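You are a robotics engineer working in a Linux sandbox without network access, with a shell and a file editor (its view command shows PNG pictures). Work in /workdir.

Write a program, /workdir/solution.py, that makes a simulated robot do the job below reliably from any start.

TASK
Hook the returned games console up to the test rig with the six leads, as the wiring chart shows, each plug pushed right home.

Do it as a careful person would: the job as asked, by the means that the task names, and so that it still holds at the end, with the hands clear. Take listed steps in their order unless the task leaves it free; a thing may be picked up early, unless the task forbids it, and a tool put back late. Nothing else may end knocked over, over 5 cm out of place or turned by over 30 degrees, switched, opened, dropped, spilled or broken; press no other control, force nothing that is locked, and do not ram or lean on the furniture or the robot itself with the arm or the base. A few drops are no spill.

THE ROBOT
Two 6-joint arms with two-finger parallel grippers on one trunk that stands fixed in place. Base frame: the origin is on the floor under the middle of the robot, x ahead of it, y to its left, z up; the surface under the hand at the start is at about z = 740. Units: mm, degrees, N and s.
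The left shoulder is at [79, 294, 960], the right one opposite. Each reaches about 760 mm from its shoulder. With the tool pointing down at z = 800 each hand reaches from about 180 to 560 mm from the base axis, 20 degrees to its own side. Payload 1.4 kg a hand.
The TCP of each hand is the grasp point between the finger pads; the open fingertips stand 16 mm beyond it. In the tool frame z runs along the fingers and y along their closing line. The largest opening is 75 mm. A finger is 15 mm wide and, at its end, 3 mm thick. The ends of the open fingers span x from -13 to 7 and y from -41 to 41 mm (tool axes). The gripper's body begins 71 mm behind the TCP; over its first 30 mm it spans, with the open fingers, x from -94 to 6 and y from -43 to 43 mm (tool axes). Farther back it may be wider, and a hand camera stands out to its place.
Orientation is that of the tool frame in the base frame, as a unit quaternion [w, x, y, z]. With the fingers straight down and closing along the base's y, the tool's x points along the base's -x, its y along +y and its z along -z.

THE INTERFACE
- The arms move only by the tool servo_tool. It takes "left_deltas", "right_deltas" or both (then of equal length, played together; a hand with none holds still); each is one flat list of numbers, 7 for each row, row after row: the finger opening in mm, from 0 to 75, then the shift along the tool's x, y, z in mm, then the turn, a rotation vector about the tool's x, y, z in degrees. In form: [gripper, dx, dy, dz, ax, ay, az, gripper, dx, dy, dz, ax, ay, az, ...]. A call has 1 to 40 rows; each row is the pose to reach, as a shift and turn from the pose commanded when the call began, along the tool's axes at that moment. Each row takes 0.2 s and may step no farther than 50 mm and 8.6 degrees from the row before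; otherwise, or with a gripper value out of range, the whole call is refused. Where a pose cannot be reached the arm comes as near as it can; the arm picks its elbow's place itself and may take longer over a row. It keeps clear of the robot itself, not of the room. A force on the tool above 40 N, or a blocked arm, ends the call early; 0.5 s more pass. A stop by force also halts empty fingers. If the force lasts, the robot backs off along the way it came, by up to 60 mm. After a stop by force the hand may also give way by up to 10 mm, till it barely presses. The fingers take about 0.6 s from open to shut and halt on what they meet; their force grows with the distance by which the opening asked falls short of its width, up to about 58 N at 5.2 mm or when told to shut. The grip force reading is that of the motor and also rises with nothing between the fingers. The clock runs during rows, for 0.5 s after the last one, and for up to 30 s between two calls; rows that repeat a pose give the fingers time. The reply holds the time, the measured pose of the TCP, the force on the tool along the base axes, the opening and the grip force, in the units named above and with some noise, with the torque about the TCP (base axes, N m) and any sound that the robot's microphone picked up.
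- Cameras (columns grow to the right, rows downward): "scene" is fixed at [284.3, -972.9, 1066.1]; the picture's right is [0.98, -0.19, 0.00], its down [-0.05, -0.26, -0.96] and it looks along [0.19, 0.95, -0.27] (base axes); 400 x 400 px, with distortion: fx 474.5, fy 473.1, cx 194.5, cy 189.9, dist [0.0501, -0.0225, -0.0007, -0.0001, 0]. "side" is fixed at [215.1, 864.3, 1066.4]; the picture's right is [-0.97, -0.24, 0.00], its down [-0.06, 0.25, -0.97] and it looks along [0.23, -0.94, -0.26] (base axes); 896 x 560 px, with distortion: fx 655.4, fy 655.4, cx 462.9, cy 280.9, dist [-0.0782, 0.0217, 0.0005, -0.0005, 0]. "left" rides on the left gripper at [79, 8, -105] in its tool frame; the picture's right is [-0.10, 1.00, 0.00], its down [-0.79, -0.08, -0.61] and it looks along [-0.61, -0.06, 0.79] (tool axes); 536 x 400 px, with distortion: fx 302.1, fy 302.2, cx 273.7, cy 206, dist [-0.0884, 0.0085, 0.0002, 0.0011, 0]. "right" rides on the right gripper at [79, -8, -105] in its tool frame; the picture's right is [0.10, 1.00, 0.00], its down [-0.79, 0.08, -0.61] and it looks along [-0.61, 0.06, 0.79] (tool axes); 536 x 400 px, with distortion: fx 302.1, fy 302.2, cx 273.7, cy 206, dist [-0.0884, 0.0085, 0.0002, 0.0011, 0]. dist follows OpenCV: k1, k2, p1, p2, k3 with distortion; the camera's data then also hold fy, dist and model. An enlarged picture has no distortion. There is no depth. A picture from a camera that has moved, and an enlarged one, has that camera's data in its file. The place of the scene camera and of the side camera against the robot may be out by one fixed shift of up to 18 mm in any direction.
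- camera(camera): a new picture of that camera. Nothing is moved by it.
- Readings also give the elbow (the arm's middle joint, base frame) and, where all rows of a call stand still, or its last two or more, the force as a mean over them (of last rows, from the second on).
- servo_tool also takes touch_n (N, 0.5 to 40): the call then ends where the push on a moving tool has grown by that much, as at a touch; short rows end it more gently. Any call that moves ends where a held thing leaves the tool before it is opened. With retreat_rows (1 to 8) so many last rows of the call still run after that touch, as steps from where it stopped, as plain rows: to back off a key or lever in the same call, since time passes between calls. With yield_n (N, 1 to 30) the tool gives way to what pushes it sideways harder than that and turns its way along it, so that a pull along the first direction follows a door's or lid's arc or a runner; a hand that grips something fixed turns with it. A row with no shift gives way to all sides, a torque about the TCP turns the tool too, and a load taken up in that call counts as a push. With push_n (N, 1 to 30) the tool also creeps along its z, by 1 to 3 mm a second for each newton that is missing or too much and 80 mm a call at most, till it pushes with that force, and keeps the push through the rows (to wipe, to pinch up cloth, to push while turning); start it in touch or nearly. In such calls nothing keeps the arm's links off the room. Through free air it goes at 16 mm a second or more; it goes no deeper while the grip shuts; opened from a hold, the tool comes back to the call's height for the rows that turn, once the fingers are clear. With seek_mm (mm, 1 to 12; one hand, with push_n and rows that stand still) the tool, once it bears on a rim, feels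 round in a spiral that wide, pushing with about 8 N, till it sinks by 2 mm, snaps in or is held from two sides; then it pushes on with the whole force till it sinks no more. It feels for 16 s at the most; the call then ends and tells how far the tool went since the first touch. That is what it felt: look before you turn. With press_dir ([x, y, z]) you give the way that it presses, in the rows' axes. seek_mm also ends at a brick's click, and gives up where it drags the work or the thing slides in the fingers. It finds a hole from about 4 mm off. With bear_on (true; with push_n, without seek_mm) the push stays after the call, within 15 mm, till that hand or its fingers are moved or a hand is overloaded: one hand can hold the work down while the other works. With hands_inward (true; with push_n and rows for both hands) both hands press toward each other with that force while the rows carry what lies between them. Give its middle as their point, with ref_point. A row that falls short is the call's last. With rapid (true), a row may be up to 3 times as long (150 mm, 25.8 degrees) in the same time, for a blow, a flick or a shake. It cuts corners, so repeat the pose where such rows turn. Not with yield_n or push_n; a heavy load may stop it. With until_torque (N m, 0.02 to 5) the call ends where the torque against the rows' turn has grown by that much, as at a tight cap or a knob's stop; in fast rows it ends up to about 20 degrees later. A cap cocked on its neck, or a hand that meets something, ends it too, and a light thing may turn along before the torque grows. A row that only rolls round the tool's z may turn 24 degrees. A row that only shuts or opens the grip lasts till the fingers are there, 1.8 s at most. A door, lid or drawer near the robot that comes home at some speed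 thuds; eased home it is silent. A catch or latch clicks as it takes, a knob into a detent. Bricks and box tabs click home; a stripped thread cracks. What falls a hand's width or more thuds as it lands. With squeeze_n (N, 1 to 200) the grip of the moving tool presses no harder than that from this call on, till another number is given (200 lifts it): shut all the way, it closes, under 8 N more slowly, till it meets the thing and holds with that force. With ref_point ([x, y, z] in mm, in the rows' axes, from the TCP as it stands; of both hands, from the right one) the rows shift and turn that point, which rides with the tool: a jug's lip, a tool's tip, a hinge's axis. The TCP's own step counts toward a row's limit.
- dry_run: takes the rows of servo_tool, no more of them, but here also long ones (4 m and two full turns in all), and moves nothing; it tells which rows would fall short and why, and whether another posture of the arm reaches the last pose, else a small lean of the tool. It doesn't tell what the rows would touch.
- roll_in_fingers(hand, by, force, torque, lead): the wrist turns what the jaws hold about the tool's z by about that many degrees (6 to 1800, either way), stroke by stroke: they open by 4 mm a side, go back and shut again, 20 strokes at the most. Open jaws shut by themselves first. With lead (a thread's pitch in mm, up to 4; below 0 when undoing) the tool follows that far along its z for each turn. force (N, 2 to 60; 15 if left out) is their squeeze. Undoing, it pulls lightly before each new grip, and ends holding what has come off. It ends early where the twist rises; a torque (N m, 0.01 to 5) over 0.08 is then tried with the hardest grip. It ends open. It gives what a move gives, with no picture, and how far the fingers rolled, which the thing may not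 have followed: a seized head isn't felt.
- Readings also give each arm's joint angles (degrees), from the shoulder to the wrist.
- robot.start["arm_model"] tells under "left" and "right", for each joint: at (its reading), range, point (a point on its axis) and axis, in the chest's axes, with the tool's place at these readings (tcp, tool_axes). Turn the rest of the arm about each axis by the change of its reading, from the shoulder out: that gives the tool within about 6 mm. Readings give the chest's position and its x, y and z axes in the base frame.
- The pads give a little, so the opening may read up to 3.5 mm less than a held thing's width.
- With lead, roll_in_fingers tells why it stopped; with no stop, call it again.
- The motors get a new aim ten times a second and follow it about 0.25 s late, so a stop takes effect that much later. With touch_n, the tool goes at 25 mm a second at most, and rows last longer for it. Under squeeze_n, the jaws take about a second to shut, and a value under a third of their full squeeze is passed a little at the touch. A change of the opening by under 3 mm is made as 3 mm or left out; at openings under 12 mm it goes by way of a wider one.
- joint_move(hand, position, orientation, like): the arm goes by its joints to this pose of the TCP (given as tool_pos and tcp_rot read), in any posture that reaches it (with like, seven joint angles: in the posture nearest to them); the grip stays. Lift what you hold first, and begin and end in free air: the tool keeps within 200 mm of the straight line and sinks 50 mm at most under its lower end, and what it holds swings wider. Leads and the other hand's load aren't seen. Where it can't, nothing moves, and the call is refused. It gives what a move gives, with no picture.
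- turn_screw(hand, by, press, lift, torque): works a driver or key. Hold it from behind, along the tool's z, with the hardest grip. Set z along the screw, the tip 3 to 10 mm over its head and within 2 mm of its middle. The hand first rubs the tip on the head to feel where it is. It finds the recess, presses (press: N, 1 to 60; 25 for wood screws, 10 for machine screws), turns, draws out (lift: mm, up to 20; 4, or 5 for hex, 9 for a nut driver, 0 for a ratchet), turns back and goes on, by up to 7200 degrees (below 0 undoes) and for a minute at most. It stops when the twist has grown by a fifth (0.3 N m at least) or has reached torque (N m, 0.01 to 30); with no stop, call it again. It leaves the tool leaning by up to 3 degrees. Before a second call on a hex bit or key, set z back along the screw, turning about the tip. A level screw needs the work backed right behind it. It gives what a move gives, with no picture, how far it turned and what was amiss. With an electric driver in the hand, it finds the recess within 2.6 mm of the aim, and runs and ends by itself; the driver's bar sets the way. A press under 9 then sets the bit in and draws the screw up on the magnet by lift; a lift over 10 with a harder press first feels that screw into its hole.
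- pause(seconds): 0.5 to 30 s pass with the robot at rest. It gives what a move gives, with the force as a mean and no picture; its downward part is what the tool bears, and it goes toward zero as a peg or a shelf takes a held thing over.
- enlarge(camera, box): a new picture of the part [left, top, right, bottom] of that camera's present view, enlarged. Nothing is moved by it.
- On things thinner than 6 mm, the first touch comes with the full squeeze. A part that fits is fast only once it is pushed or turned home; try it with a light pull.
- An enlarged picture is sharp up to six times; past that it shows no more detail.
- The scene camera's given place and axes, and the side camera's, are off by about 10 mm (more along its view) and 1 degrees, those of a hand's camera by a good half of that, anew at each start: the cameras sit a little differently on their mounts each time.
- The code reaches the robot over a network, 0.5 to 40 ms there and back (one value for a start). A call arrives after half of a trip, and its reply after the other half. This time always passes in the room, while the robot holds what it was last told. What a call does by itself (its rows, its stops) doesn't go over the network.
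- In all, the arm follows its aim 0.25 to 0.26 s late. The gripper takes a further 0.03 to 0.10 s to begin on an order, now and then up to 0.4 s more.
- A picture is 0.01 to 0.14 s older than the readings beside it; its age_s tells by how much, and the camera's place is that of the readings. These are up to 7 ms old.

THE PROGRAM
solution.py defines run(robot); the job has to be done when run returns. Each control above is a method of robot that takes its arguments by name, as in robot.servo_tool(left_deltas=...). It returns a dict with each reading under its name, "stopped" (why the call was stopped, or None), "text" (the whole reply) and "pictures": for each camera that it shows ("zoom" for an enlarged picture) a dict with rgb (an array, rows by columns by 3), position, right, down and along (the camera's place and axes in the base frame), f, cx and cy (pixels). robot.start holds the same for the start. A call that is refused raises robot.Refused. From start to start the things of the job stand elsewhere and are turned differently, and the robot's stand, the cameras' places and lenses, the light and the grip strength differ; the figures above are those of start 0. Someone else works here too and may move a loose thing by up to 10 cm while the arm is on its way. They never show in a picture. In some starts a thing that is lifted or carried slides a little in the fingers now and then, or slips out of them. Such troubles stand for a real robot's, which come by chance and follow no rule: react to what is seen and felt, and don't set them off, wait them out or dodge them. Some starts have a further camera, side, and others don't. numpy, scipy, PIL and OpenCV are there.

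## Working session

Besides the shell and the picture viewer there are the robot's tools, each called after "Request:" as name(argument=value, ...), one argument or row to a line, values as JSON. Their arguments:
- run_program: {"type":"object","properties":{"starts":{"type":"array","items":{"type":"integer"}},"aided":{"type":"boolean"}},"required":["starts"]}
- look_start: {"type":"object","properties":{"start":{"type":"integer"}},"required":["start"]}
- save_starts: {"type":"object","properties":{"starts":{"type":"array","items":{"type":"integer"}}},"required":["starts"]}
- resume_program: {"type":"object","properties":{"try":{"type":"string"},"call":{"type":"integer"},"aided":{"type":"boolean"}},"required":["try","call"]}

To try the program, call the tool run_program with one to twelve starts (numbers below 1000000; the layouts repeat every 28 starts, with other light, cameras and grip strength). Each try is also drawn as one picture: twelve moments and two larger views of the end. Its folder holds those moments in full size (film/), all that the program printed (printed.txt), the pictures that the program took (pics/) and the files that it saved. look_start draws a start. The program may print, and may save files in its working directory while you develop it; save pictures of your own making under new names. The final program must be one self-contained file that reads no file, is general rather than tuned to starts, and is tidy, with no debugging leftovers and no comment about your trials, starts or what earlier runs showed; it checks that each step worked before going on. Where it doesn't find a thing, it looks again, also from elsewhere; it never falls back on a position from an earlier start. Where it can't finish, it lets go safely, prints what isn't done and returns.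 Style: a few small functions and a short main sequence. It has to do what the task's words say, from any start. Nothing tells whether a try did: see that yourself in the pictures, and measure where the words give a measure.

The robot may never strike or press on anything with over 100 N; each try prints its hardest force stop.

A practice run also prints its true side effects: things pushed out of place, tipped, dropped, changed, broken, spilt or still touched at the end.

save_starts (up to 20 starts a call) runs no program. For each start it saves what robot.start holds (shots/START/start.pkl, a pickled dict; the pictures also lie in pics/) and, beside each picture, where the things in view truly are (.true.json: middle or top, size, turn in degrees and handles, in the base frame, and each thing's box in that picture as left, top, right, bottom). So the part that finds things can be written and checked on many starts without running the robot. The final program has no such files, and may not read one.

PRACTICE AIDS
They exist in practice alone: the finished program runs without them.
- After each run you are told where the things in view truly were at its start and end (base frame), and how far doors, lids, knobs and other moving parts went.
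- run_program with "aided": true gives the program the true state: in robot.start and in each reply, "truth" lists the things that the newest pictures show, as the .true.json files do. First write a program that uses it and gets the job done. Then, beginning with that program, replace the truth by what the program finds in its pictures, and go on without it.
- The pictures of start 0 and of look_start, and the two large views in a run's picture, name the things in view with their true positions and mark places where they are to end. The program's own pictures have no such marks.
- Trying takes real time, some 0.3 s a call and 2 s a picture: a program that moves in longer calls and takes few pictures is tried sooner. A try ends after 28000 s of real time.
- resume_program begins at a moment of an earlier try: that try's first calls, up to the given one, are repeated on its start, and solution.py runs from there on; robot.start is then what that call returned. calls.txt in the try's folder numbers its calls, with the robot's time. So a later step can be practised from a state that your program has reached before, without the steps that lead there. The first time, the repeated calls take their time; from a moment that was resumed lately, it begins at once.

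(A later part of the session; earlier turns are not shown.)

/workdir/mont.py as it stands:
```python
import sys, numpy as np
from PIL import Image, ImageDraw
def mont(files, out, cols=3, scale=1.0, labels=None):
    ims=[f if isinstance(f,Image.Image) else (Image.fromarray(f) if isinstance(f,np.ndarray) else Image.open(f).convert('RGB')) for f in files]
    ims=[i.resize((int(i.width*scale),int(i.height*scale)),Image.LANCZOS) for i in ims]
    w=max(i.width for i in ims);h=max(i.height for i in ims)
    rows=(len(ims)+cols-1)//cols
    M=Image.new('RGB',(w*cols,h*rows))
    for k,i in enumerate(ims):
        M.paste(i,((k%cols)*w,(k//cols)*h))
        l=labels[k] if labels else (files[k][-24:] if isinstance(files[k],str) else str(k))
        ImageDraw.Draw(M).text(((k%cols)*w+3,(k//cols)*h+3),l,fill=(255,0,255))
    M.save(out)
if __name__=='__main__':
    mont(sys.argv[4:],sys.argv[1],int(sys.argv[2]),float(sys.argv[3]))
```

Request:
run_program(
  starts=[336,337,338,339,340,341,342,343,344,345,346,347],
)

```text
start 336: the program ran to its end; ended at 1281 s after 979 calls; force stops 0; side effects: none; picture: runs/054_start336/film.png
truly, at the start (base frame, mm): black lead middle [297.0, 98.0, 742.0]; black plug middle [278.0, 306.0, 746.0], turned 5.0 degrees; black plug middle [315.0, -110.0, 746.0], turned -175.0 degrees; red lead middle [497.0, 212.0, 742.0]; red plug middle [499.0, 420.0, 746.0], turned -1.0 degrees; red plug middle [495.0, 5.0, 746.0], turned 179.0 degrees; green lead middle [389.0, 202.0, 743.0]; green plug middle [384.0, 370.0, 746.0], turned 2.0 degrees; green plug middle [393.0, 34.0, 746.0], turned -178.0 degrees; white lead middle [349.0, -189.0, 742.0]; white plug middle [354.0, -26.0, 745.0], turned 1.0 degrees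; white plug middle [328.0, -351.0, 745.0], turned 169.0 degrees; blue lead middle [467.0, -307.0, 742.0]; blue plug middle [451.0, -99.0, 745.0], turned 4.0 degrees; blue plug middle [483.0, -515.0, 745.0], turned -176.0 degrees; yellow lead middle [384.0, -291.0, 742.0]
truly, at the end (base frame, mm): black lead middle [440.0, 222.0, 763.0]; black plug middle [519.0, 367.0, 774.0], turned -89.0 degrees; black plug middle [520.0, 73.0, 774.0], turned -91.0 degrees; red lead middle [423.0, 145.0, 754.0]; red plug middle [517.0, 262.0, 774.0], turned -90.0 degrees; red plug middle [519.0, 27.0, 773.0], turned -90.0 degrees; green lead middle [449.0, 85.0, 762.0]; green plug middle [523.0, 187.0, 774.0], turned -90.0 degrees; green plug middle [524.0, -19.0, 774.0], turned -90.0 degrees; white lead middle [444.0, -162.0, 765.0]; white plug middle [520.0, -65.0, 774.0], turned -89.0 degrees; white plug middle [518.0, -255.0, 774.0], turned -89.0 degrees; blue lead middle [426.0, -230.0, 755.0]; blue plug middle [520.0, -112.0, 774.0], turned -89.0 degrees; blue plug middle [519.0, -355.0, 774.0], turned -90.0 degrees; yellow lead middle [442.0, -307.0, 761.0]

start 337: the program ran to its end; ended at 1184 s after 934 calls; force stops 0; side effects: none; picture: runs/054_start337/film.png
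truly, at the start (base frame, mm): black lead middle [390.0, 245.0, 742.0]; black plug middle [398.0, 453.0, 746.0], turned -3.0 degrees; black plug middle [380.0, 36.0, 746.0], turned -180.0 degrees; red lead middle [493.0, 202.0, 742.0]; red plug middle [499.0, 409.0, 746.0], turned -2.0 degrees; red plug middle [487.0, -5.0, 746.0], turned 178.0 degrees; green lead middle [392.0, 175.0, 744.0]; green plug middle [358.0, 339.0, 746.0], turned 10.0 degrees; green plug middle [429.0, 11.0, 746.0], turned -168.0 degrees; white lead middle [352.0, -210.0, 742.0]; white plug middle [345.0, -47.0, 745.0], turned 3.0 degrees; white plug middle [359.0, -374.0, 745.0], turned -177.0 degrees; blue lead middle [483.0, -342.0, 742.0]; blue plug middle [471.0, -134.0, 745.0], turned 3.0 degrees; blue plug middle [494.0, -550.0, 745.0], turned -177.0 degrees; yellow lead middle [395.0, -248.0, 742.0]
truly, at the end (base frame, mm): black lead middle [440.0, 220.0, 762.0]; black plug middle [519.0, 367.0, 774.0], turned -90.0 degrees; black plug middle [520.0, 73.0, 774.0], turned -91.0 degrees; red lead middle [423.0, 141.0, 754.0]; red plug middle [517.0, 262.0, 774.0], turned -90.0 degrees; red plug middle [519.0, 26.0, 773.0], turned -90.0 degrees; green lead middle [448.0, 84.0, 763.0]; green plug middle [521.0, 187.0, 774.0], turned -90.0 degrees; green plug middle [524.0, -20.0, 774.0], turned -90.0 degrees; white lead middle [444.0, -161.0, 761.0]; white plug middle [520.0, -66.0, 774.0], turned -89.0 degrees; white plug middle [518.0, -255.0, 774.0], turned -91.0 degrees; blue lead middle [426.0, -234.0, 754.0]; blue plug middle [520.0, -112.0, 774.0], turned -90.0 degrees; blue plug middle [519.0, -355.0, 774.0], turned -90.0 degrees; yellow lead middle [442.0, -307.0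, 763.0]

start 338: the program ran to its end; ended at 1218 s after 960 calls; force stops 0; side effects: none; picture: runs/054_start338/film.png
truly, at the start (base frame, mm): black lead middle [381.0, 168.0, 742.0]; black plug middle [348.0, 375.0, 746.0], turned 9.0 degrees; black plug middle [413.0, -38.0, 746.0], turned -171.0 degrees; red lead middle [488.0, 165.0, 742.0]; red plug middle [495.0, 372.0, 746.0], turned -2.0 degrees; red plug middle [480.0, -42.0, 746.0], turned 178.0 degrees; green lead middle [336.0, 98.0, 743.0]; green plug middle [323.0, 265.0, 746.0], turned 6.0 degrees; green plug middle [334.0, -70.0, 746.0], turned 176.0 degrees; white lead middle [445.0, -338.0, 742.0]; white plug middle [445.0, -175.0, 745.0], turned 0.0 degrees; white plug middle [445.0, -501.0, 745.0], turned 180.0 degrees; blue lead middle [495.0, -358.0, 742.0]; blue plug middle [486.0, -150.0, 745.0], turned 3.0 degrees; blue plug middle [505.0, -567.0, 745.0], turned -177.0 degrees; yellow lead middle [354.0, -326.0, 742.0]
truly, at the end (base frame, mm): black lead middle [442.0, 168.0, 761.0]; black plug middle [519.0, 317.0, 774.0], turned -90.0 degrees; black plug middle [520.0, 19.0, 774.0], turned -91.0 degrees; red lead middle [425.0, 89.0, 754.0]; red plug middle [517.0, 212.0, 774.0], turned -90.0 degrees; red plug middle [519.0, -28.0, 773.0], turned -90.0 degrees; green lead middle [450.0, 33.0, 766.0]; green plug middle [523.0, 137.0, 774.0], turned -90.0 degrees; green plug middle [524.0, -74.0, 774.0], turned -91.0 degrees; white lead middle [443.0, -214.0, 761.0]; white plug middle [520.0, -120.0, 774.0], turned -88.0 degrees; white plug middle [518.0, -305.0, 774.0], turned -90.0 degrees; blue lead middle [425.0, -286.0, 754.0]; blue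 plug middle [520.0, -166.0, 774.0], turned -89.0 degrees; blue plug middle [518.0, -405.0, 774.0], turned -90.0 degrees; yellow lead middle [440.0, -359.0, 763.0]

start 339: the program ran to its end; ended at 1142 s after 933 calls; force stops 0; side effects: none; picture: runs/054_start339/film.png
truly, at the start (base frame, mm): black lead middle [360.0, 193.0, 742.0]; black plug middle [358.0, 402.0, 746.0], turned 1.0 degrees; black plug middle [362.0, -16.0, 746.0], turned -179.0 degrees; red lead middle [469.0, 283.0, 742.0]; red plug middle [460.0, 490.0, 746.0], turned 2.0 degrees; red plug middle [478.0, 75.0, 746.0], turned -178.0 degrees; green lead middle [441.0, 241.0, 743.0]; green plug middle [454.0, 408.0, 746.0], turned -5.0 degrees; green plug middle [427.0, 73.0, 746.0], turned 175.0 degrees; white lead middle [445.0, -238.0, 742.0]; white plug middle [445.0, -75.0, 745.0], turned 0.0 degrees; white plug middle [445.0, -401.0, 745.0], turned 180.0 degrees; blue lead middle [485.0, -212.0, 742.0]; blue plug middle [479.0, -4.0, 745.0], turned 2.0 degrees; blue plug middle [492.0, -420.0, 745.0], turned -178.0 degrees; yellow lead middle [322.0, -178.0, 742.0]
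truly, at the end (base frame, mm): black lead middle [439.0, 272.0, 762.0]; black plug middle [519.0, 417.0, 774.0], turned -89.0 degrees; black plug middle [520.0, 125.0, 774.0], turned -91.0 degrees; red lead middle [423.0, 196.0, 754.0]; red plug middle [517.0, 312.0, 774.0], turned -90.0 degrees; red plug middle [519.0, 79.0, 774.0], turned -90.0 degrees; green lead middle [448.0, 136.0, 762.0]; green plug middle [523.0, 237.0, 774.0], turned -90.0 degrees; green plug middle [524.0, 33.0, 774.0], turned -90.0 degrees; white lead middle [445.0, -111.0, 758.0]; white plug middle [520.0, -14.0, 773.0], turned -89.0 degrees; white plug middle [518.0, -205.0, 774.0], turned -90.0 degrees; blue lead middle [426.0, -181.0, 754.0]; blue plug middle [520.0, -60.0, 774.0], turned -89.0 degrees; blue plug middle [518.0, -305.0, 774.0], turned -90.0 degrees; yellow lead middle [443.0, -257.0, 763.0]

start 340: the program ran to its end; ended at 1258 s after 999 calls; force stops 1, the hardest at 40 N; side effects: none; picture: runs/054_start340/film.png
truly, at the start (base frame, mm): black lead middle [349.0, 18.0, 742.0]; black plug middle [386.0, 223.0, 746.0], turned -10.0 degrees; black plug middle [312.0, -188.0, 746.0], turned 170.0 degrees; red lead middle [485.0, 141.0, 742.0]; red plug middle [491.0, 348.0, 746.0], turned -2.0 degrees; red plug middle [478.0, -67.0, 746.0], turned 178.0 degrees; green lead middle [406.0, 120.0, 743.0]; green plug middle [425.0, 287.0, 746.0], turned -7.0 degrees; green plug middle [386.0, -47.0, 746.0], turned 173.0 degrees; white lead middle [378.0, -389.0, 742.0]; white plug middle [378.0, -225.0, 745.0], turned 0.0 degrees; white plug middle [378.0, -552.0, 745.0], turned -180.0 degrees; blue lead middle [483.0, -430.0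, 742.0]; blue plug middle [473.0, -221.0, 745.0], turned 3.0 degrees; blue plug middle [493.0, -638.0, 745.0], turned -177.0 degrees; yellow lead middle [323.0, -297.0, 744.0]
truly, at the end (base frame, mm): black lead middle [442.0, 119.0, 761.0]; black plug middle [519.0, 267.0, 774.0], turned -89.0 degrees; black plug middle [520.0, -31.0, 775.0], turned -90.0 degrees; red lead middle [437.0, 47.0, 756.0]; red plug middle [517.0, 162.0, 774.0], turned -91.0 degrees; red plug middle [519.0, -77.0, 774.0], turned -88.0 degrees; green lead middle [452.0, -16.0, 758.0]; green plug middle [523.0, 87.0, 774.0], turned -90.0 degrees; green plug middle [524.0, -122.0, 774.0], turned -91.0 degrees; white lead middle [443.0, -263.0, 761.0]; white plug middle [520.0, -169.0, 774.0], turned -89.0 degrees; white plug middle [518.0, -355.0, 774.0], turned -91.0 degrees; blue lead middle [425.0, -335.0, 754.0]; blue plug middle [520.0, -215.0, 774.0], turned -90.0 degrees; blue plug middle [518.0, -455.0, 774.0], turned -91.0 degrees; yellow lead middle [440.0, -408.0, 762.0]

start 341: the program ran to its end; ended at 1212 s after 950 calls; force stops 0; side effects: none; picture: runs/054_start341/film.png
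truly, at the start (base frame, mm): black lead middle [384.0, 27.0, 742.0]; black plug middle [409.0, 234.0, 746.0], turned -7.0 degrees; black plug middle [356.0, -180.0, 746.0], turned 170.0 degrees; red lead middle [484.0, 124.0, 742.0]; red plug middle [490.0, 331.0, 746.0], turned -2.0 degrees; red plug middle [478.0, -84.0, 746.0], turned 178.0 degrees; green lead middle [445.0, 102.0, 743.0]; green plug middle [445.0, 270.0, 746.0], turned 0.0 degrees; green plug middle [445.0, -66.0, 746.0], turned -180.0 degrees; white lead middle [314.0, -279.0, 742.0]; white plug middle [276.0, -120.0, 745.0], turned 14.0 degrees; white plug middle [353.0, -438.0, 745.0], turned -166.0 degrees; blue lead middle [406.0, -293.0, 745.0]; blue plug middle [350.0, -93.0, 746.0], turned 14.0 degrees; blue plug middle [471.0, -490.0, 745.0], turned -163.0 degrees; yellow lead middle [405.0, -388.0, 742.0]
truly, at the end (base frame, mm): black lead middle [440.0, 117.0, 763.0]; black plug middle [519.0, 267.0, 774.0], turned -89.0 degrees; black plug middle [520.0, -30.0, 774.0], turned -91.0 degrees; red lead middle [424.0, 42.0, 754.0]; red plug middle [517.0, 162.0, 774.0], turned -89.0 degrees; red plug middle [519.0, -76.0, 773.0], turned -90.0 degrees; green lead middle [450.0, -17.0, 762.0]; green plug middle [523.0, 87.0, 774.0], turned -90.0 degrees; green plug middle [524.0, -122.0, 774.0], turned -91.0 degrees; white lead middle [442.0, -266.0, 764.0]; white plug middle [519.0, -170.0, 774.0], turned -85.0 degrees; white plug middle [518.0, -355.0, 774.0], turned -90.0 degrees; blue lead middle [425.0, -332.0, 755.0]; blue plug middle [520.0, -214.0, 774.0], turned -89.0 degrees; blue plug middle [518.0, -455.0, 774.0], turned -91.0 degrees; yellow lead middle [441.0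, -409.0, 760.0]

start 342: the program ran to its end; ended at 1334 s after 1019 calls; force stops 0; side effects: none; picture: runs/054_start342/film.png
truly, at the start (base frame, mm): black lead middle [326.0, 152.0, 742.0]; black plug middle [280.0, 354.0, 746.0], turned 11.0 degrees; black plug middle [374.0, -49.0, 746.0], turned -174.0 degrees; red lead middle [487.0, 211.0, 742.0]; red plug middle [495.0, 418.0, 746.0], turned -2.0 degrees; red plug middle [478.0, 3.0, 746.0], turned 178.0 degrees; green lead middle [316.0, 61.0, 744.0]; green plug middle [378.0, 217.0, 746.0], turned -21.0 degrees; green plug middle [250.0, -93.0, 746.0], turned 157.0 degrees; white lead middle [445.0, -288.0, 742.0]; white plug middle [445.0, -124.0, 745.0], turned 0.0 degrees; white plug middle [445.0, -451.0, 745.0], turned -180.0 degrees; blue lead middle [491.0, -309.0, 742.0]; blue plug middle [488.0, -100.0, 745.0], turned 1.0 degrees; blue plug middle [495.0, -517.0, 745.0], turned -179.0 degrees; yellow lead middle [352.0, -300.0, 742.0]
truly, at the end (base frame, mm): black lead middle [440.0, 220.0, 762.0]; black plug middle [518.0, 367.0, 774.0], turned -89.0 degrees; black plug middle [520.0, 73.0, 774.0], turned -91.0 degrees; red lead middle [423.0, 142.0, 754.0]; red plug middle [517.0, 262.0, 774.0], turned -90.0 degrees; red plug middle [519.0, 26.0, 773.0], turned -91.0 degrees; green lead middle [449.0, 84.0, 763.0]; green plug middle [523.0, 187.0, 774.0], turned -90.0 degrees; green plug middle [524.0, -20.0, 774.0], turned -90.0 degrees; white lead middle [443.0, -162.0, 761.0]; white plug middle [520.0, -66.0, 774.0], turned -88.0 degrees; white plug middle [518.0, -254.0, 774.0], turned -92.0 degrees; blue lead middle [425.0, -234.0, 754.0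]; blue plug middle [520.0, -112.0, 774.0], turned -89.0 degrees; blue plug middle [518.0, -355.0, 774.0], turned -91.0 degrees; yellow lead middle [442.0, -308.0, 763.0]

start 343: the program ran to its end; ended at 1296 s after 992 calls; force stops 0; side effects: none; picture: runs/054_start343/film.png
truly, at the start (base frame, mm): black lead middle [393.0, 290.0, 743.0]; black plug middle [441.0, 493.0, 746.0], turned -13.0 degrees; black plug middle [342.0, 88.0, 747.0], turned 165.0 degrees; red lead middle [366.0, 189.0, 742.0]; red plug middle [362.0, 397.0, 746.0], turned 1.0 degrees; red plug middle [371.0, -18.0, 746.0], turned 180.0 degrees; green lead middle [446.0, 227.0, 743.0]; green plug middle [461.0, 395.0, 746.0], turned -5.0 degrees; green plug middle [431.0, 60.0, 746.0], turned 175.0 degrees; white lead middle [344.0, -181.0, 742.0]; white plug middle [316.0, -20.0, 745.0], turned 10.0 degrees; white plug middle [372.0, -342.0, 745.0], turned -170.0 degrees; blue lead middle [458.0, -240.0, 743.0]; blue plug middle [445.0, -33.0, 745.0], turned 6.0 degrees; blue plug middle [424.0, -440.0, 745.0], turned 157.0 degrees; yellow lead middle [468.0, -327.0, 742.0]
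truly, at the end (base frame, mm): black lead middle [437.0, 276.0, 756.0]; black plug middle [519.0, 417.0, 774.0], turned -89.0 degrees; black plug middle [520.0, 134.0, 774.0], turned -91.0 degrees; red lead middle [421.0, 196.0, 755.0]; red plug middle [517.0, 312.0, 774.0], turned -90.0 degrees; red plug middle [519.0, 88.0, 773.0], turned -91.0 degrees; green lead middle [447.0, 141.0, 758.0]; green plug middle [523.0, 237.0, 774.0], turned -90.0 degrees; green plug middle [524.0, 42.0, 774.0], turned -90.0 degrees; white lead middle [446.0, -105.0, 766.0]; white plug middle [520.0, -4.0, 774.0], turned -89.0 degrees; white plug middle [518.0, -205.0, 775.0], turned -90.0 degrees; blue lead middle [428.0, -174.0, 755.0]; blue plug middle [520.0, -50.0, 774.0], turned -89.0 degrees; blue plug middle [518.0, -304.0, 774.0], turned -92.0 degrees; yellow lead middle [449.0, -251.0, 756.0]

start 344: the program ran to its end; ended at 1216 s after 970 calls; force stops 0; side effects: none; picture: runs/054_start344/film.png
truly, at the start (base frame, mm): black lead middle [339.0, 107.0, 742.0]; black plug middle [379.0, 311.0, 746.0], turned -11.0 degrees; black plug middle [298.0, -98.0, 746.0], turned 169.0 degrees; red lead middle [480.0, 202.0, 742.0]; red plug middle [480.0, 409.0, 746.0], turned 0.0 degrees; red plug middle [480.0, -5.0, 746.0], turned 180.0 degrees; green lead middle [407.0, 211.0, 743.0]; green plug middle [427.0, 378.0, 746.0], turned -7.0 degrees; green plug middle [386.0, 44.0, 746.0], turned 173.0 degrees; white lead middle [360.0, -207.0, 742.0]; white plug middle [344.0, -44.0, 745.0], turned 6.0 degrees; white plug middle [365.0, -370.0, 745.0], turned 178.0 degrees; blue lead middle [506.0, -348.0, 742.0]; blue plug middle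 [481.0, -142.0, 745.0], turned 7.0 degrees; blue plug middle [532.0, -555.0, 745.0], turned -173.0 degrees; yellow lead middle [406.0, -291.0, 742.0]
truly, at the end (base frame, mm): black lead middle [436.0, 226.0, 762.0]; black plug middle [519.0, 367.0, 774.0], turned -90.0 degrees; black plug middle [520.0, 83.0, 774.0], turned -91.0 degrees; red lead middle [421.0, 147.0, 754.0]; red plug middle [517.0, 262.0, 774.0], turned -90.0 degrees; red plug middle [519.0, 36.0, 773.0], turned -90.0 degrees; green lead middle [446.0, 90.0, 763.0]; green plug middle [523.0, 187.0, 774.0], turned -90.0 degrees; green plug middle [524.0, -10.0, 774.0], turned -90.0 degrees; white lead middle [444.0, -159.0, 764.0]; white plug middle [519.0, -57.0, 774.0], turned -85.0 degrees; white plug middle [518.0, -255.0, 774.0], turned -90.0 degrees; blue lead middle [428.0, -226.0, 754.0]; blue plug middle [520.0, -102.0, 774.0], turned -88.0 degrees; blue plug middle [518.0, -355.0, 774.0], turned -91.0 degrees; yellow lead middle [446.0, -302.0, 762.0]

start 345: the program ran to its end; ended at 1306 s after 1018 calls; force stops 0; side effects: none; picture: runs/054_start345/film.png
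truly, at the start (base frame, mm): black lead middle [349.0, 215.0, 742.0]; black plug middle [400.0, 417.0, 746.0], turned -16.0 degrees; black plug middle [305.0, 11.0, 746.0], turned 167.0 degrees; red lead middle [507.0, 195.0, 742.0]; red plug middle [506.0, 403.0, 746.0], turned 0.0 degrees; red plug middle [507.0, -12.0, 746.0], turned -180.0 degrees; green lead middle [366.0, 176.0, 744.0]; green plug middle [335.0, 341.0, 747.0], turned 18.0 degrees; green plug middle [373.0, 9.0, 746.0], turned -178.0 degrees; white lead middle [351.0, -226.0, 742.0]; white plug middle [354.0, -63.0, 745.0], turned -1.0 degrees; white plug middle [348.0, -390.0, 745.0], turned 179.0 degrees; blue lead middle [403.0, -286.0, 744.0]; blue plug middle [453.0, -86.0, 745.0], turned -20.0 degrees; blue plug middle [357.0, -488.0, 745.0], turned 165.0 degrees; yellow lead middle [404.0, -283.0, 743.0]
truly, at the end (base frame, mm): black lead middle [440.0, 220.0, 763.0]; black plug middle [519.0, 367.0, 774.0], turned -90.0 degrees; black plug middle [520.0, 73.0, 774.0], turned -91.0 degrees; red lead middle [424.0, 142.0, 754.0]; red plug middle [517.0, 262.0, 774.0], turned -90.0 degrees; red plug middle [519.0, 26.0, 773.0], turned -90.0 degrees; green lead middle [449.0, 86.0, 763.0]; green plug middle [523.0, 187.0, 774.0], turned -89.0 degrees; green plug middle [524.0, -20.0, 774.0], turned -90.0 degrees; white lead middle [443.0, -163.0, 764.0]; white plug middle [520.0, -67.0, 774.0], turned -87.0 degrees; white plug middle [518.0, -255.0, 774.0], turned -90.0 degrees; blue lead middle [425.0, -231.0, 755.0]; blue plug middle [520.0, -112.0, 774.0], turned -89.0 degrees; blue plug middle [519.0, -355.0, 774.0], turned -90.0 degrees; yellow lead middle [444.0, -307.0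, 756.0]

start 346: the program ran to its end; ended at 1584 s after 1198 calls; force stops 3, the hardest at 40 N; side effects: none; picture: runs/054_start346/film.png
truly, at the start (base frame, mm): black lead middle [345.0, 245.0, 742.0]; black plug middle [356.0, 454.0, 746.0], turned -3.0 degrees; black plug middle [335.0, 37.0, 746.0], turned 177.0 degrees; red lead middle [492.0, 256.0, 742.0]; red plug middle [499.0, 463.0, 746.0], turned -2.0 degrees; red plug middle [485.0, 48.0, 746.0], turned 178.0 degrees; green lead middle [433.0, 214.0, 743.0]; green plug middle [440.0, 382.0, 746.0], turned -2.0 degrees; green plug middle [426.0, 46.0, 746.0], turned 178.0 degrees; white lead middle [347.0, -212.0, 742.0]; white plug middle [335.0, -49.0, 745.0], turned 4.0 degrees; white plug middle [359.0, -375.0, 745.0], turned -176.0 degrees; blue lead middle [501.0, -290.0, 742.0]; blue plug middle [478.0, -83.0, 745.0], turned 7.0 degrees; blue plug middle [525.0, -497.0, 745.0], turned -173.0 degrees; yellow lead middle [443.0, -263.0, 742.0]
truly, at the end (base frame, mm): black lead middle [440.0, 270.0, 760.0]; black plug middle [519.0, 417.0, 774.0], turned -90.0 degrees; black plug middle [520.0, 123.0, 774.0], turned -92.0 degrees; red lead middle [470.0, 191.0, 764.0]; red plug middle [516.0, 311.0, 773.0], turned -86.0 degrees; red plug middle [519.0, 76.0, 773.0], turned -91.0 degrees; green lead middle [449.0, 133.0, 761.0]; green plug middle [522.0, 237.0, 774.0], turned -90.0 degrees; green plug middle [524.0, 30.0, 774.0], turned -90.0 degrees; white lead middle [443.0, -114.0, 764.0]; white plug middle [520.0, -17.0, 774.0], turned -87.0 degrees; white plug middle [518.0, -205.0, 774.0], turned -89.0 degrees; blue lead middle [425.0, -181.0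, 755.0]; blue plug middle [520.0, -62.0, 773.0], turned -88.0 degrees; blue plug middle [518.0, -305.0, 774.0], turned -90.0 degrees; yellow lead middle [441.0, -258.0, 761.0]

start 347: the program ran to its end; ended at 1576 s after 1205 calls; force stops 0; side effects: none; picture: runs/054_start347/film.png
truly, at the start (base frame, mm): black lead middle [504.0, 122.0, 742.0]; black plug middle [509.0, 330.0, 746.0], turned -1.0 degrees; black plug middle [500.0, -87.0, 746.0], turned 179.0 degrees; red lead middle [486.0, 299.0, 742.0]; red plug middle [484.0, 507.0, 746.0], turned 1.0 degrees; red plug middle [488.0, 92.0, 746.0], turned -179.0 degrees; green lead middle [387.0, 219.0, 743.0]; green plug middle [382.0, 387.0, 746.0], turned 2.0 degrees; green plug middle [392.0, 51.0, 746.0], turned -178.0 degrees; white lead middle [335.0, -178.0, 742.0]; white plug middle [331.0, -15.0, 745.0], turned 1.0 degrees; white plug middle [338.0, -342.0, 745.0], turned -179.0 degrees; blue lead middle [397.0, -227.0, 742.0]; blue plug middle [456.0, -27.0, 745.0], turned -13.0 degrees; blue plug middle [341.0, -427.0, 745.0], turned 164.0 degrees; yellow lead middle [429.0, -271.0, 744.0]
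truly, at the end (base frame, mm): black lead middle [449.0, 275.0, 758.0]; black plug middle [517.0, 417.0, 774.0], turned -89.0 degrees; black plug middle [520.0, 122.0, 773.0], turned -90.0 degrees; red lead middle [423.0, 194.0, 755.0]; red plug middle [517.0, 312.0, 774.0], turned -89.0 degrees; red plug middle [519.0, 76.0, 774.0], turned -89.0 degrees; green lead middle [448.0, 132.0, 767.0]; green plug middle [523.0, 237.0, 774.0], turned -90.0 degrees; green plug middle [524.0, 30.0, 774.0], turned -90.0 degrees; white lead middle [443.0, -112.0, 765.0]; white plug middle [520.0, -17.0, 774.0], turned -88.0 degrees; white plug middle [518.0, -205.0, 774.0], turned -90.0 degrees; blue lead middle [425.0, -181.0, 756.0]; blue plug middle [520.0, -63.0, 774.0], turned -88.0 degrees; blue plug middle [518.0, -305.0, 774.0], turned -91.0 degrees; yellow lead middle [444.0, -258.0, 755.0]
```

```bash
cd /workdir && for s in 336 337 338 339 340 341 342 343 344 345 346 347; do echo "== $s"; cat runs/054_start$s/printed.txt | tail -20; done; ls runs/054_start337; cat fin.py
```

```text
== 336
== 337
== 338
== 339
== 340
== 341
== 342
== 343
== 344
== 345
== 346
== 347
calls.txt
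film
film.png
pics
printed.txt
solution.py
"""fin.py run: the last twelve close looks of each try, one row a try"""
import sys,glob,numpy as np,cv2
from mont import mont
run=int(sys.argv[1]); ims=[];lab=[]
for d in sorted(glob.glob(f'runs/{run:03d}_start*'),key=lambda d:int(d.split('start')[1])):
    if sys.argv[2:] and d.split('start')[1] not in sys.argv[2:]: continue
    fs=sorted(glob.glob(d+'/pics/*_zoom.png'),key=lambda f:int(f.split('/')[-1].split('_')[0]))[-12:]
    for k,f in enumerate(fs):
        im=cv2.imread(f)[::-1,::-1,::-1]; h,w=im.shape[:2]; im=im[h//8:h*7//8,w//5:w*4//5]
        ims.append(cv2.resize((255*(im/255)**.8).astype(np.uint8),(320,300),interpolation=cv2.INTER_AREA)); lab.append(d.split('start')[1] if k==0 else ' ')
mont(ims,'tmp/a.png',6 if sys.argv[2:] else 12,0.75 if sys.argv[2:] else 0.42,lab)
```

```bash
cd /workdir && sed -n 1,420p solution.py
```

```text
"""Wire the games console to the test rig with the six leads.

Lengths are in mm, angles in degrees, poses are 4 x 4 matrices.  A plug's frame has its origin in the middle of the
body's front, x toward the tip and z up.  A socket's frame has its origin on the box's face, x into the box, z up.
"""
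import itertools
from collections import namedtuple
from contextlib import suppress

import cv2
import numpy as np
from PIL import Image, ImageDraw, ImageFont
from scipy.spatial.transform import Rotation

Lead = namedtuple("Lead", "name hand body tip hole cable glow")
Socket = namedtuple("Socket", "face y lead label light_label")

# body: length, width, height; tip: its length; hole: width and height, or a diameter; cable: its length;
# glow: by how much the light on a held plug's upper edge makes it look higher than it is
BLACK = Lead("black", "left", (32, 13, 13), 10, (7.0,), 370, 0)
RED = Lead("red", "left", (34, 21, 12), 9, (15.6, 6.1), 366, 0.4)
GREEN = Lead("green", "left", (28, 12, 12), 14, (4.9,), 288, 0.4)
WHITE = Lead("white", "right", (32, 17, 10), 9, (13.8, 6.2), 280, 0.8)
BLUE = Lead("blue", "right", (32, 17, 10), 9, (13.8, 6.2), 370, 0.5)
YELLOW = Lead("yellow", "right", (30, 15, 14), 14, (13.5, 9.6), 375, 0.4)
LEADS = (BLACK, RED, GREEN, WHITE, BLUE, YELLOW)
PLAIN = (BLACK, WHITE)

# The wiring chart, with each socket's place along the console's face or along the row of the rig's boxes.
SOCKETS = (
    Socket("console", 115, BLACK, "DC IN", False), Socket("rig", 412, BLACK, "DC OUT", True),
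    Socket("console", 69, RED, "VIDEO", False), Socket("rig", 307.2, RED, "VIDEO IN", True),
    Socket("console", 23, GREEN, "AUDIO", False), Socket("rig", 232, GREEN, "AUDIO IN", True),
    Socket("console", -23, WHITE, "USB 1", False), Socket("rig", -210.2, WHITE, "DRIVE", False),
    Socket("console", -69, BLUE, "USB 2", False), Socket("rig", -310, BLUE, "STICK", True),
    Socket("console", -115, YELLOW, "NET", False), Socket("rig", -412, YELLOW, "NET IN", True),
)
LETTER_WIDTH = {" ": 3.26, "I": 3.26, "1": 6.55, "2": 6.55, "T": 7.2, "E": 7.85, "S": 7.85, "V": 7.85, "O": 9.15}
# Stretches of the console's top edge and ends, which no plug hides: y and z of their middles, and of their normals.
CONSOLE_EDGES = ([(y, 23.9, 0, 1) for y in range(-135, 136, 30)]
                 + [(148.7 * side, z, side, 0) for side in (-1, 1) for z in (-16, -4, 8)])
BENCH = 740
SOCKET_HEIGHT = 34
EMPTY, STANDING, DOUBTFUL, HOME = range(4)  # what is known of a socket: a standing plug is in but hasn't snapped home


class Setback(Exception):
    """A step didn't work out."""


class Crowded(Setback):
    """A plug can't be gripped where it lies."""


def check(condition, trouble, kind=Setback):
    if not condition:
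        raise kind(trouble)


# ---------------------------------------------------------------- geometry

def pose(shift=(0, 0, 0), turn=(0, 0, 0)):
    T = np.eye(4)
    T[:3, :3] = Rotation.from_rotvec(np.radians(turn)).as_matrix()
    T[:3, 3] = shift
    return T


def offset(A, B):
    """The shift and turn that lead from pose A to pose B, in A's axes."""
    D = np.linalg.solve(A, B)
    return np.r_[D[:3, 3], np.degrees(Rotation.from_matrix(D[:3, :3]).as_rotvec())]


def moved(T, step):
    return T @ pose(step[:3], step[3:])


def apply(T, points):
    return np.asarray(points, float) @ T[:3, :3].T + T[:3, 3]


def unit(v):
    return v / (np.linalg.norm(v, axis=-1, keepdims=True) + 1e-12)


def heading(T):
    return np.degrees(np.arctan2(T[1, 0], T[0, 0]))


def roll_of(T):
    return np.degrees(np.arctan2(T[2, 1], T[2, 2]))


def ticks(middle, half, step):
    return middle - step * np.arange(-round(half / step), round(half / step) + 1)


def grid(us, vs):
    return np.meshgrid(np.asarray(us, float), np.asarray(vs, float))


# ---------------------------------------------------------------- pictures

class View:
    """A picture with its camera, and a mask of what hides the scene in it."""

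    def __init__(self, picture):
        self.rgb = cv2.GaussianBlur(picture["rgb"].astype(np.float32), (0, 0), 0.6)
        axes = Rotation.from_matrix(np.array([picture[k] for k in ("right", "down", "along")]).T)
        self.camera = pose(picture["position"], np.degrees(axes.as_rotvec()))
        self.focus = np.array([picture["f"], picture.get("fy", picture["f"])])
        self.centre = np.array([picture["cx"], picture["cy"]])
        self.dist = np.asarray(picture.get("dist", np.zeros(5)), float)
        self.clear = np.ones(self.rgb.shape[:2], np.uint8)

    @property
    def eye(self):
        return self.camera[:3, 3]

    def pixel(self, points):
        d = (points - self.eye) @ self.camera[:3, :3]
        x, y = np.moveaxis(np.clip(d[..., :2] / np.maximum(d[..., 2:], 1), -1.8, 1.8), -1, 0)
        k1, k2, p1, p2, _ = self.dist
        r2 = x * x + y * y
        k = 1 + k1 * r2 + k2 * r2 * r2
        bent = [x * k + 2 * p1 * x * y + p2 * (r2 + 2 * x * x), y * k + 2 * p2 * x * y + p1 * (r2 + 2 * y * y)]
        return np.stack(bent, -1) * self.focus + self.centre

    def scale(self, point):
        """Pixels to the millimetre at that point."""
        return self.focus[0] / ((point - self.eye) @ self.camera[:3, 2])

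    def sample(self, pixels):
        """The colours at these pixels, and whether each is a clear sight of the scene."""
        u, v = pixels[..., 0].astype(np.float32), pixels[..., 1].astype(np.float32)
        return (cv2.remap(self.rgb, u, v, cv2.INTER_LINEAR, borderMode=cv2.BORDER_REPLICATE),
                cv2.remap(self.clear, u, v, cv2.INTER_NEAREST) > 0)

    def hide(self, corners):
        """Mask the convex solid with these corners."""
        cv2.fillConvexPoly(self.clear, cv2.convexHull(np.round(self.pixel(corners)).astype(np.int32)), 0)


def solve_pose(view, start, prior, spread, points, pixels, normals, noise):
    """The pose near the prior at which each model point lies on its pixel, as measured along its normal."""
    def misses(x):
        return ((view.pixel(apply(moved(prior, x), points)) - pixels) * normals).sum(1) / noise

    x = offset(prior, start)
    for width in (30, 10, 5, 3, 2, 2):
        r = misses(x)
        J = np.array([misses(x + 0.01 * e) - r for e in np.eye(6)]).T / 0.01
        weighted = J.T / (1 + (r / width) ** 2)
        x = x - np.linalg.solve(weighted @ J + np.diag(np.power(spread, -2.0)), weighted @ r + x / np.square(spread))
    return moved(prior, x), np.abs(misses(x))


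# ---------------------------------------------------------------- the boxes' faces

LABEL_MARK, PLUG_MARK = -20, 4  # how high over its hole a socket's label is, and the front edge of a plug in it


def draw_socket(socket):
    """How a socket looks with its label and plate: 10 pixels to the mm, the hole at column 400 and row 300."""
    tile = np.full((700, 800), 190 if socket.face == "console" else 80 if socket.light_label else 150, np.uint8)
    if socket.face == "rig":
        tile[300 - 124:300 + 125, 400 - 191:400 + 192] = 200
    half = np.round(np.array(socket.lead.hole) * 5).astype(int)
    if len(half) == 1:
        cv2.circle(tile, (400, 300), int(half[0]), 60, -1)
    else:
        tile[300 - half[1]:301 + half[1], 400 - half[0]:401 + half[0]] = 60
    ink, font = Image.new("L", tile.shape[::-1]), ImageFont.load_default(110)
    widths = [10 * LETTER_WIDTH.get(letter, 8.5) for letter in socket.label]
    for letter, left, width in zip(socket.label, 397 - sum(widths) / 2 + np.cumsum([0] + widths), widths):
        ImageDraw.Draw(ink).text((left + width / 2, 541), letter, 255, font, "ms", stroke_width=3)
    return np.float32(tile + np.asarray(ink) / 255 * ((200.0 if socket.light_label else 50.0) - tile))


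TILES = {socket: draw_socket(socket) for socket in SOCKETS}


def marks(socket):
    """Patches by which a socket is known, as (y, z, half width, half height) from its hole."""
    half = sum(LETTER_WIDTH.get(letter, 8.5) for letter in socket.label) / 2
    found = [(0, 0, socket.lead.hole[0] / 2 + 3, socket.lead.hole[-1] / 2 + 3)]
    found += [(y, LABEL_MARK, 7, 6) for y in np.linspace(4 - half, half - 4, int(half / 4.2) + 1)]
    if socket.face == "rig":
        found += [(17 * i, 10 * k, 6, 5) for i in (-1, 1) for k in (-1, 1)]
    return found


def masked_match(image, seen, patch):
    """The correlation of a patch with the seen part of an image at each shift."""
    def slide(a, b):
        return cv2.matchTemplate(a, b, cv2.TM_CCORR)

    m = seen.astype(np.float32)
    image, patch, ones = (image - image.mean()) * m, patch - patch.mean(), np.ones_like(patch)
    n = slide(m, ones) + 1e-3
    a, b = slide(image, ones), slide(m, patch)
    image_spread = np.maximum(slide(image * image, ones) - a * a / n, 0) + 2 * n
    patch_spread = np.maximum(slide(m, patch * patch) - b * b / n, 1e-3)
    enough = (n > 0.55 * patch.size) & (patch_spread > 0.55 * (patch * patch).sum())
    return np.where(enough, (slide(image, patch) - a * b / n) / np.sqrt(image_spread * patch_spread), -1)


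def face_window(view, frame, mark, reach, step):
    """The colours round a mark's place on a face, seen square on, and which of them are in clear sight."""
    y, z, wide, high = mark
    ys, zs = grid(ticks(y, wide + reach, step), ticks(z, high + reach, step))
    return view.sample(view.pixel(apply(frame, np.stack([0 * ys, ys, zs], -1))))


def best_shift(image, seen, patch, step, least):
    """How far from the image's middle the patch is found, and how like it is there, or None."""
    score = masked_match(image, seen, patch)
    row, col = np.unravel_index(score.argmax(), score.shape)
    near = score[row - 1:row + 2, col - 1:col + 2]
    if score[row, col] < least or near.shape != (3, 3) or near.min() < 0:
        return None
    peak = [0.5 * (a - c) / (a - 2 * b + c - 1e-9) for a, b, c in (near[1], near[:, 1])]
    return *(step * (np.array(score.shape[::-1]) // 2 - (col, row) - peak)), score[row, col]


def match_mark(view, frame, socket, mark, reach, step):
    """How far from its supposed place on the face a socket's mark is seen, and how like it is, or None."""
    (y, z, wide, high), (colours, seen) = mark, face_window(view, frame, mark, reach, step)
    if seen.sum() * step ** 2 < 2 * wide * high:
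        return None
    us, vs = grid(400 - 10 * ticks(y, wide, step), 300 - 10 * ticks(z, high, step))
    blur = 10 * max(1.2 / view.scale(frame[:3, 3]) ** 1.3, 0.6 * step)
    patch = cv2.remap(cv2.GaussianBlur(TILES[socket], (0, 0), min(blur, 15)), np.float32(us), np.float32(vs), 1)
    return best_shift(cv2.GaussianBlur(colours[..., 1], (0, 0), 0.5), seen, patch, step, 0.62 if z else 0.88)


def match_seated(view, frame, lead, reach, step):
    """The same for the front of a brightly coloured plug that sits in the socket."""
    mark = 0, PLUG_MARK, lead.body[1] / 2 + 5, 7
    colours, seen = face_window(view, frame, mark, reach, step)
    if lead in PLAIN or not seen.any():
        return None
    eye, solid = apply(np.linalg.inv(frame), view.eye), body_corners(lead, -0.15)
    shadow = eye[1:] + (solid - eye)[:, 1:] * eye[0] / (eye[0] - solid[:, :1])
    half = np.round(np.divide(mark[2:], step)).astype(int)
    hull = cv2.convexHull(np.int32(16 * ((mark[:2] - shadow) / step + half)))
    patch = cv2.GaussianBlur(cv2.fillConvexPoly(np.zeros(2 * half[::-1] + 1, np.float32), hull, 1, shift=4), (0, 0), 1)
    return best_shift(np.float32(100 * likeness(colours, lead, np.median(colours[seen], 0))), seen, patch, step, 0.85)


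def agreeing(matches, slack):
    """The best set of matches that one shift, with a slight turn and scale, explains."""
    own = matches[:, 0] + 1j * matches[:, 1]
    seen = own + matches[:, 2] + 1j * matches[:, 3]
    apart, seen_apart = own - own[:, None], seen - seen[:, None]
    stretch = (seen_apart + 1e-6) / (apart + 1e-6)
    fits = abs(stretch[..., None] * apart[:, None] - seen_apart[:, None]) < slack + 0.02 * abs(apart[:, None])
    fits = (fits & (abs(stretch - 1) < 0.08 * slack)[..., None]).reshape(-1, len(own))
    return matches[fits[(fits @ (matches[:, 4] - 0.5)).argmax()]]


def match_edges(view, frame, socket, reach):
    """For the console's edges that are seen near their places: the point, its pixel, the normal there and the noise."""
    across, along = grid(np.arange(-reach, reach, 0.2), range(-5, 6))
    for y, z, *normal in CONSOLE_EDGES if socket.face == "console" else ():
        point, normal, way = np.array([(0, y - socket.y, z), (0, *normal), (0, *normal[::-1])])
        window = point + across[..., None] * normal + along[..., None] * way
        colours, seen = view.sample(view.pixel(apply(frame, window)))
        slope = np.gradient(np.log(np.median(colours[..., 1], 0) + 10), 0.2)
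        slope = slope if normal[2] else abs(slope)
        if seen.all() and slope.max() > 0.08 and 3 < slope.argmax() < len(slope) - 4:
            weight = np.maximum(slope - 0.6 * slope.max(), 0) * (abs(across[0] - across[0, slope.argmax()]) < 2)
            edge = point + weight @ across[0] / weight.sum() * normal
            pixel, farther = view.pixel(apply(frame, [edge, edge + way]))
            noise = view.scale(apply(frame, point)) * (0.3 if normal[2] else 0.6)
            yield point, pixel, unit((farther - pixel)[::-1] * (1, -1)), noise


def match_marks(view, frame, socket, reach, step):
    """For the marks that agree on a face, twice each: the point, its pixel, a direction and the noise along it."""
    found = []
    for other in (other for other in SOCKETS if other.face == socket.face):
        y, own = other.y - socket.y, frame @ pose((0, other.y - socket.y, 0))
        matches = [(y + mark[0], mark[1], match_mark(view, own, other, mark, reach, step)) for mark in marks(other)]
        matches += [(y, PLUG_MARK, match_seated(view, own, other.lead, reach, step))] * (other is not socket)
        found += [(y, z, *match) for y, z, match in matches if match]
    for y, z, dy, dz, _ in agreeing(np.array(found), 3 * step) if len(found) > 1 else ():
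        noise = view.scale(apply(frame, (0, y, z))) * {LABEL_MARK: 1.1 * step, PLUG_MARK: 0.8}.get(z, 0.35 * step)
        for direction in np.eye(2):
            yield (-0.5 * (z == 0), y, z), view.pixel(apply(frame, (0, y + dy, z + dz))), direction, noise


def fit_socket(view, socket, prior, spread, reach):
    """A socket's pose within reach of the prior, by all the marks on its face, and how many of them agree."""
    frame = prior
    for reach, step in ((reach, 0.6), (min(reach, 6), 0.5), (2, 0.3)):
        marked = list(match_marks(view, frame, socket, reach, step))
        if not marked:
            return prior, 0
        edges = list(match_edges(view, frame, socket, min(reach + 1, 6))) if reach <= 8 else []
        frame, misses = solve_pose(view, frame, prior, spread, *map(np.array, zip(*marked, *edges)))
    return frame, (misses[:len(marked)].reshape(-1, 2).max(1) < 3).sum() + (misses[len(marked):] < 2).sum() // 3

# ---------------------------------------------------------------- plugs

ROUNDING = 1.5  # of a body's edges
RIM = 0.2  # the shaded rim by which a body looks smaller than it is
MAP_STEP = 1.5  # a pixel's size in a map of the bench


def corners(low, high):
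    return np.array(list(itertools.product(*zip(low, high))), float)


def body_corners(lead, margin=0.0, tip=0.0, boot=0.0):
    length, width, height = lead.body
    high = np.array([tip, width / 2, height / 2]) + margin
    return corners(np.array([-length - boot, -width / 2, -height / 2]) - margin, high)


def silhouette(view, plug, solid, rounding):
    """Points round a box with rounded edges as the view sees it, with their outward normals, in the plug's frame."""
    ring = solid[cv2.convexHull(np.float32(view.pixel(apply(plug, solid))), returnPoints=False).ravel()]
    sides, sight = np.roll(ring, -1, 0) - ring, apply(np.linalg.inv(plug), view.eye) - ring
    outward = unit(np.cross(sides, sight))
    outward *= np.sign((outward * (ring - solid.mean(0))).sum(1))[:, None]
    points, normals = [], []
    for start, side, normal, before, ray in zip(ring, sides, outward, np.roll(outward, 1, 0), sight):
        shares = np.linspace(0, 1, int(np.clip(np.linalg.norm(np.cross(side, unit(ray))), 2, 14)))
        points += [start] + [start + share * side for share in shares]
        normals += [unit(normal + before)] + [normal] * len(shares)
    return np.array(points) + rounding * np.array(normals), np.array(normals)


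def outline(view, lead, plug):
    """The part of the body's silhouette that the cable's boot doesn't hide."""
    points, normals = silhouette(view, plug, body_corners(lead, -ROUNDING), ROUNDING - RIM)
    boot = apply(plug, np.outer(np.arange(1, 16), [-1, 0, 0]) + [-lead.body[0], 0, 0])
    apart = np.linalg.norm(view.pixel(apply(plug, points))[:, None] - view.pixel(boot), axis=2).min(1)
    free = apart > 4 * view.scale(boot[0])
    return points[free], normals[free]


def held_outline(view, lead, plug):
    """The outline with little of the sides, which the fingers crowd.

    Black and white plugs are hard to tell from the boxes, so theirs takes in the crease between top and rear.
    """
    (length, width, height), (points, normals) = lead.body, outline(view, lead, plug)
    kept = (abs(normals[:, 1]) < 0.8) | (np.arange(len(points)) % 3 == 0)
    end = np.array([1.4 - length, width / 2 - 2, height / 2 - 0.2])
    crease = np.linspace(end * (1, -1, 1), end, 12 if lead in PLAIN else 0)
    across = np.tile((-0.7, 0, -0.7) if lead is WHITE else (0.7, 0, 0.7), (len(crease), 1))
    return np.vstack([points[kept], crease]), np.vstack([normals[kept], across])


def tip_outline(view, lead, plug):
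    """The part of the tip's silhouette that the body doesn't hide."""
    half = np.array([lead.hole[0], lead.hole[-1]]) / 2 - 1.3
    points, normals = silhouette(view, plug, corners((0, *-half), (lead.tip - 0.5, *half)), 0.5)
    body = cv2.convexHull(np.float32(view.pixel(apply(plug, body_corners(lead, 0.5)))))
    free = [cv2.pointPolygonTest(body, pixel.tolist(), False) < 0 for pixel in view.pixel(apply(plug, points))]
    return points[free], normals[free]


def likeness(rgb, lead, bench):
    """From 0 to 1, how much these colours are like the lead's; bench is the colour of the lit bench."""
    r, g, b = np.moveaxis(np.log((rgb + 6) / (bench + 6)), -1, 0)
    tint = np.maximum(np.maximum(r, g), b) - np.minimum(np.minimum(r, g), b)
    grey = np.clip(2 - tint / 0.2, 0, 1)
    return np.clip({"red": (r - g - 0.5 * abs(g - b)) / 0.5, "green": (g - np.maximum(r, b)) / 0.25,
                    "blue": (np.minimum(b - r, 2 * (b - g))) / 0.5, "yellow": (np.minimum(r, g) - b - 0.1) / 0.6,
                    "black": grey * (-g - 0.45) / 0.45, "white": grey * (g - 0.03) / 0.25}[lead.name], 0, 1)


def contrast(one, other):
    return np.linalg.norm((one - other) / (one + other + 30), axis=-1)


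def edge_strengths(view, lead, bench, trust, pixels, normals, steps):
    """How much like the plug's border the picture is at each of the steps along each normal."""
    spots = pixels[:, None] + steps[:, None] * normals[:, None]
    (inner, seen), (outer, seen_too) = (view.sample(spots + 1.2 * k * normals[:, None]) for k in (-1, 1))
    change, drop = contrast(inner, outer), likeness(inner, lead, bench) - likeness(outer, lead, bench)
    return change, np.tanh(change / 0.08) * (0.6 + trust * drop) * (seen & seen_too)


def fit_plug(view, lead, prior, spread, tries, bench, held=False):
    """The pose of a plug in a view and the share of its outline that is seen there.

    Of the tries, each a step from the prior, those whose outlines lie best on the picture's edges are refined.
    A held plug turns about the pads, and any other about its front.
    """
    def shapes(plug):
        found = [shape(view, lead, plug @ pose(-pivot)) for shape in (held_outline if held else outline, tip_outline)]
        return [(points - pivot, normals) for points, normals in found]

    def projected(plug, points, normals):
        pixels = view.pixel(apply(plug, points))
        return pixels, unit(view.pixel(apply(plug, points + 0.1 * normals)) - pixels)

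    def support(plug, shape, slack):
        if len(shape[0]) == 0:
            return 0.0, 0.0
        steps = np.linspace(-slack, slack, 5) * scale
        change, strength = edge_strengths(view, lead, bench, trust, *projected(plug, *shape), steps)
        return np.tanh(change / 0.08).max(1).mean(), strength.max(1).mean()

    def score(plug, body, tip, slack):
        strain = np.square(offset(prior, plug) / spread).sum()
        return support(plug, body, slack)[1] + 0.015 * len(tip[0]) ** 0.8 * support(plug, tip, 0.7)[0] - 0.012 * strain

    def refined(plug):
        for reach in (1.6, 1.0, 0.6, 0.5):
            points, normals = shapes(plug)[0]
            pixels, normals = projected(plug, points, normals)
            steps = np.arange(-1, 1, 0.5 / max(reach * scale, 2.5)) * max(reach * scale, 2.5)
            change, strength = edge_strengths(view, lead, bench, trust, pixels, normals, steps)
            best = (strength * np.sqrt(change) * (1 - 0.4 * (steps / steps[0]) ** 2)).argmax(1)
```

```bash
cd /workdir && python3 fin.py 54 && python3 -c "
from PIL import Image; print(Image.open('tmp/a.png').size)"
```

```text
(1608, 1512)
```

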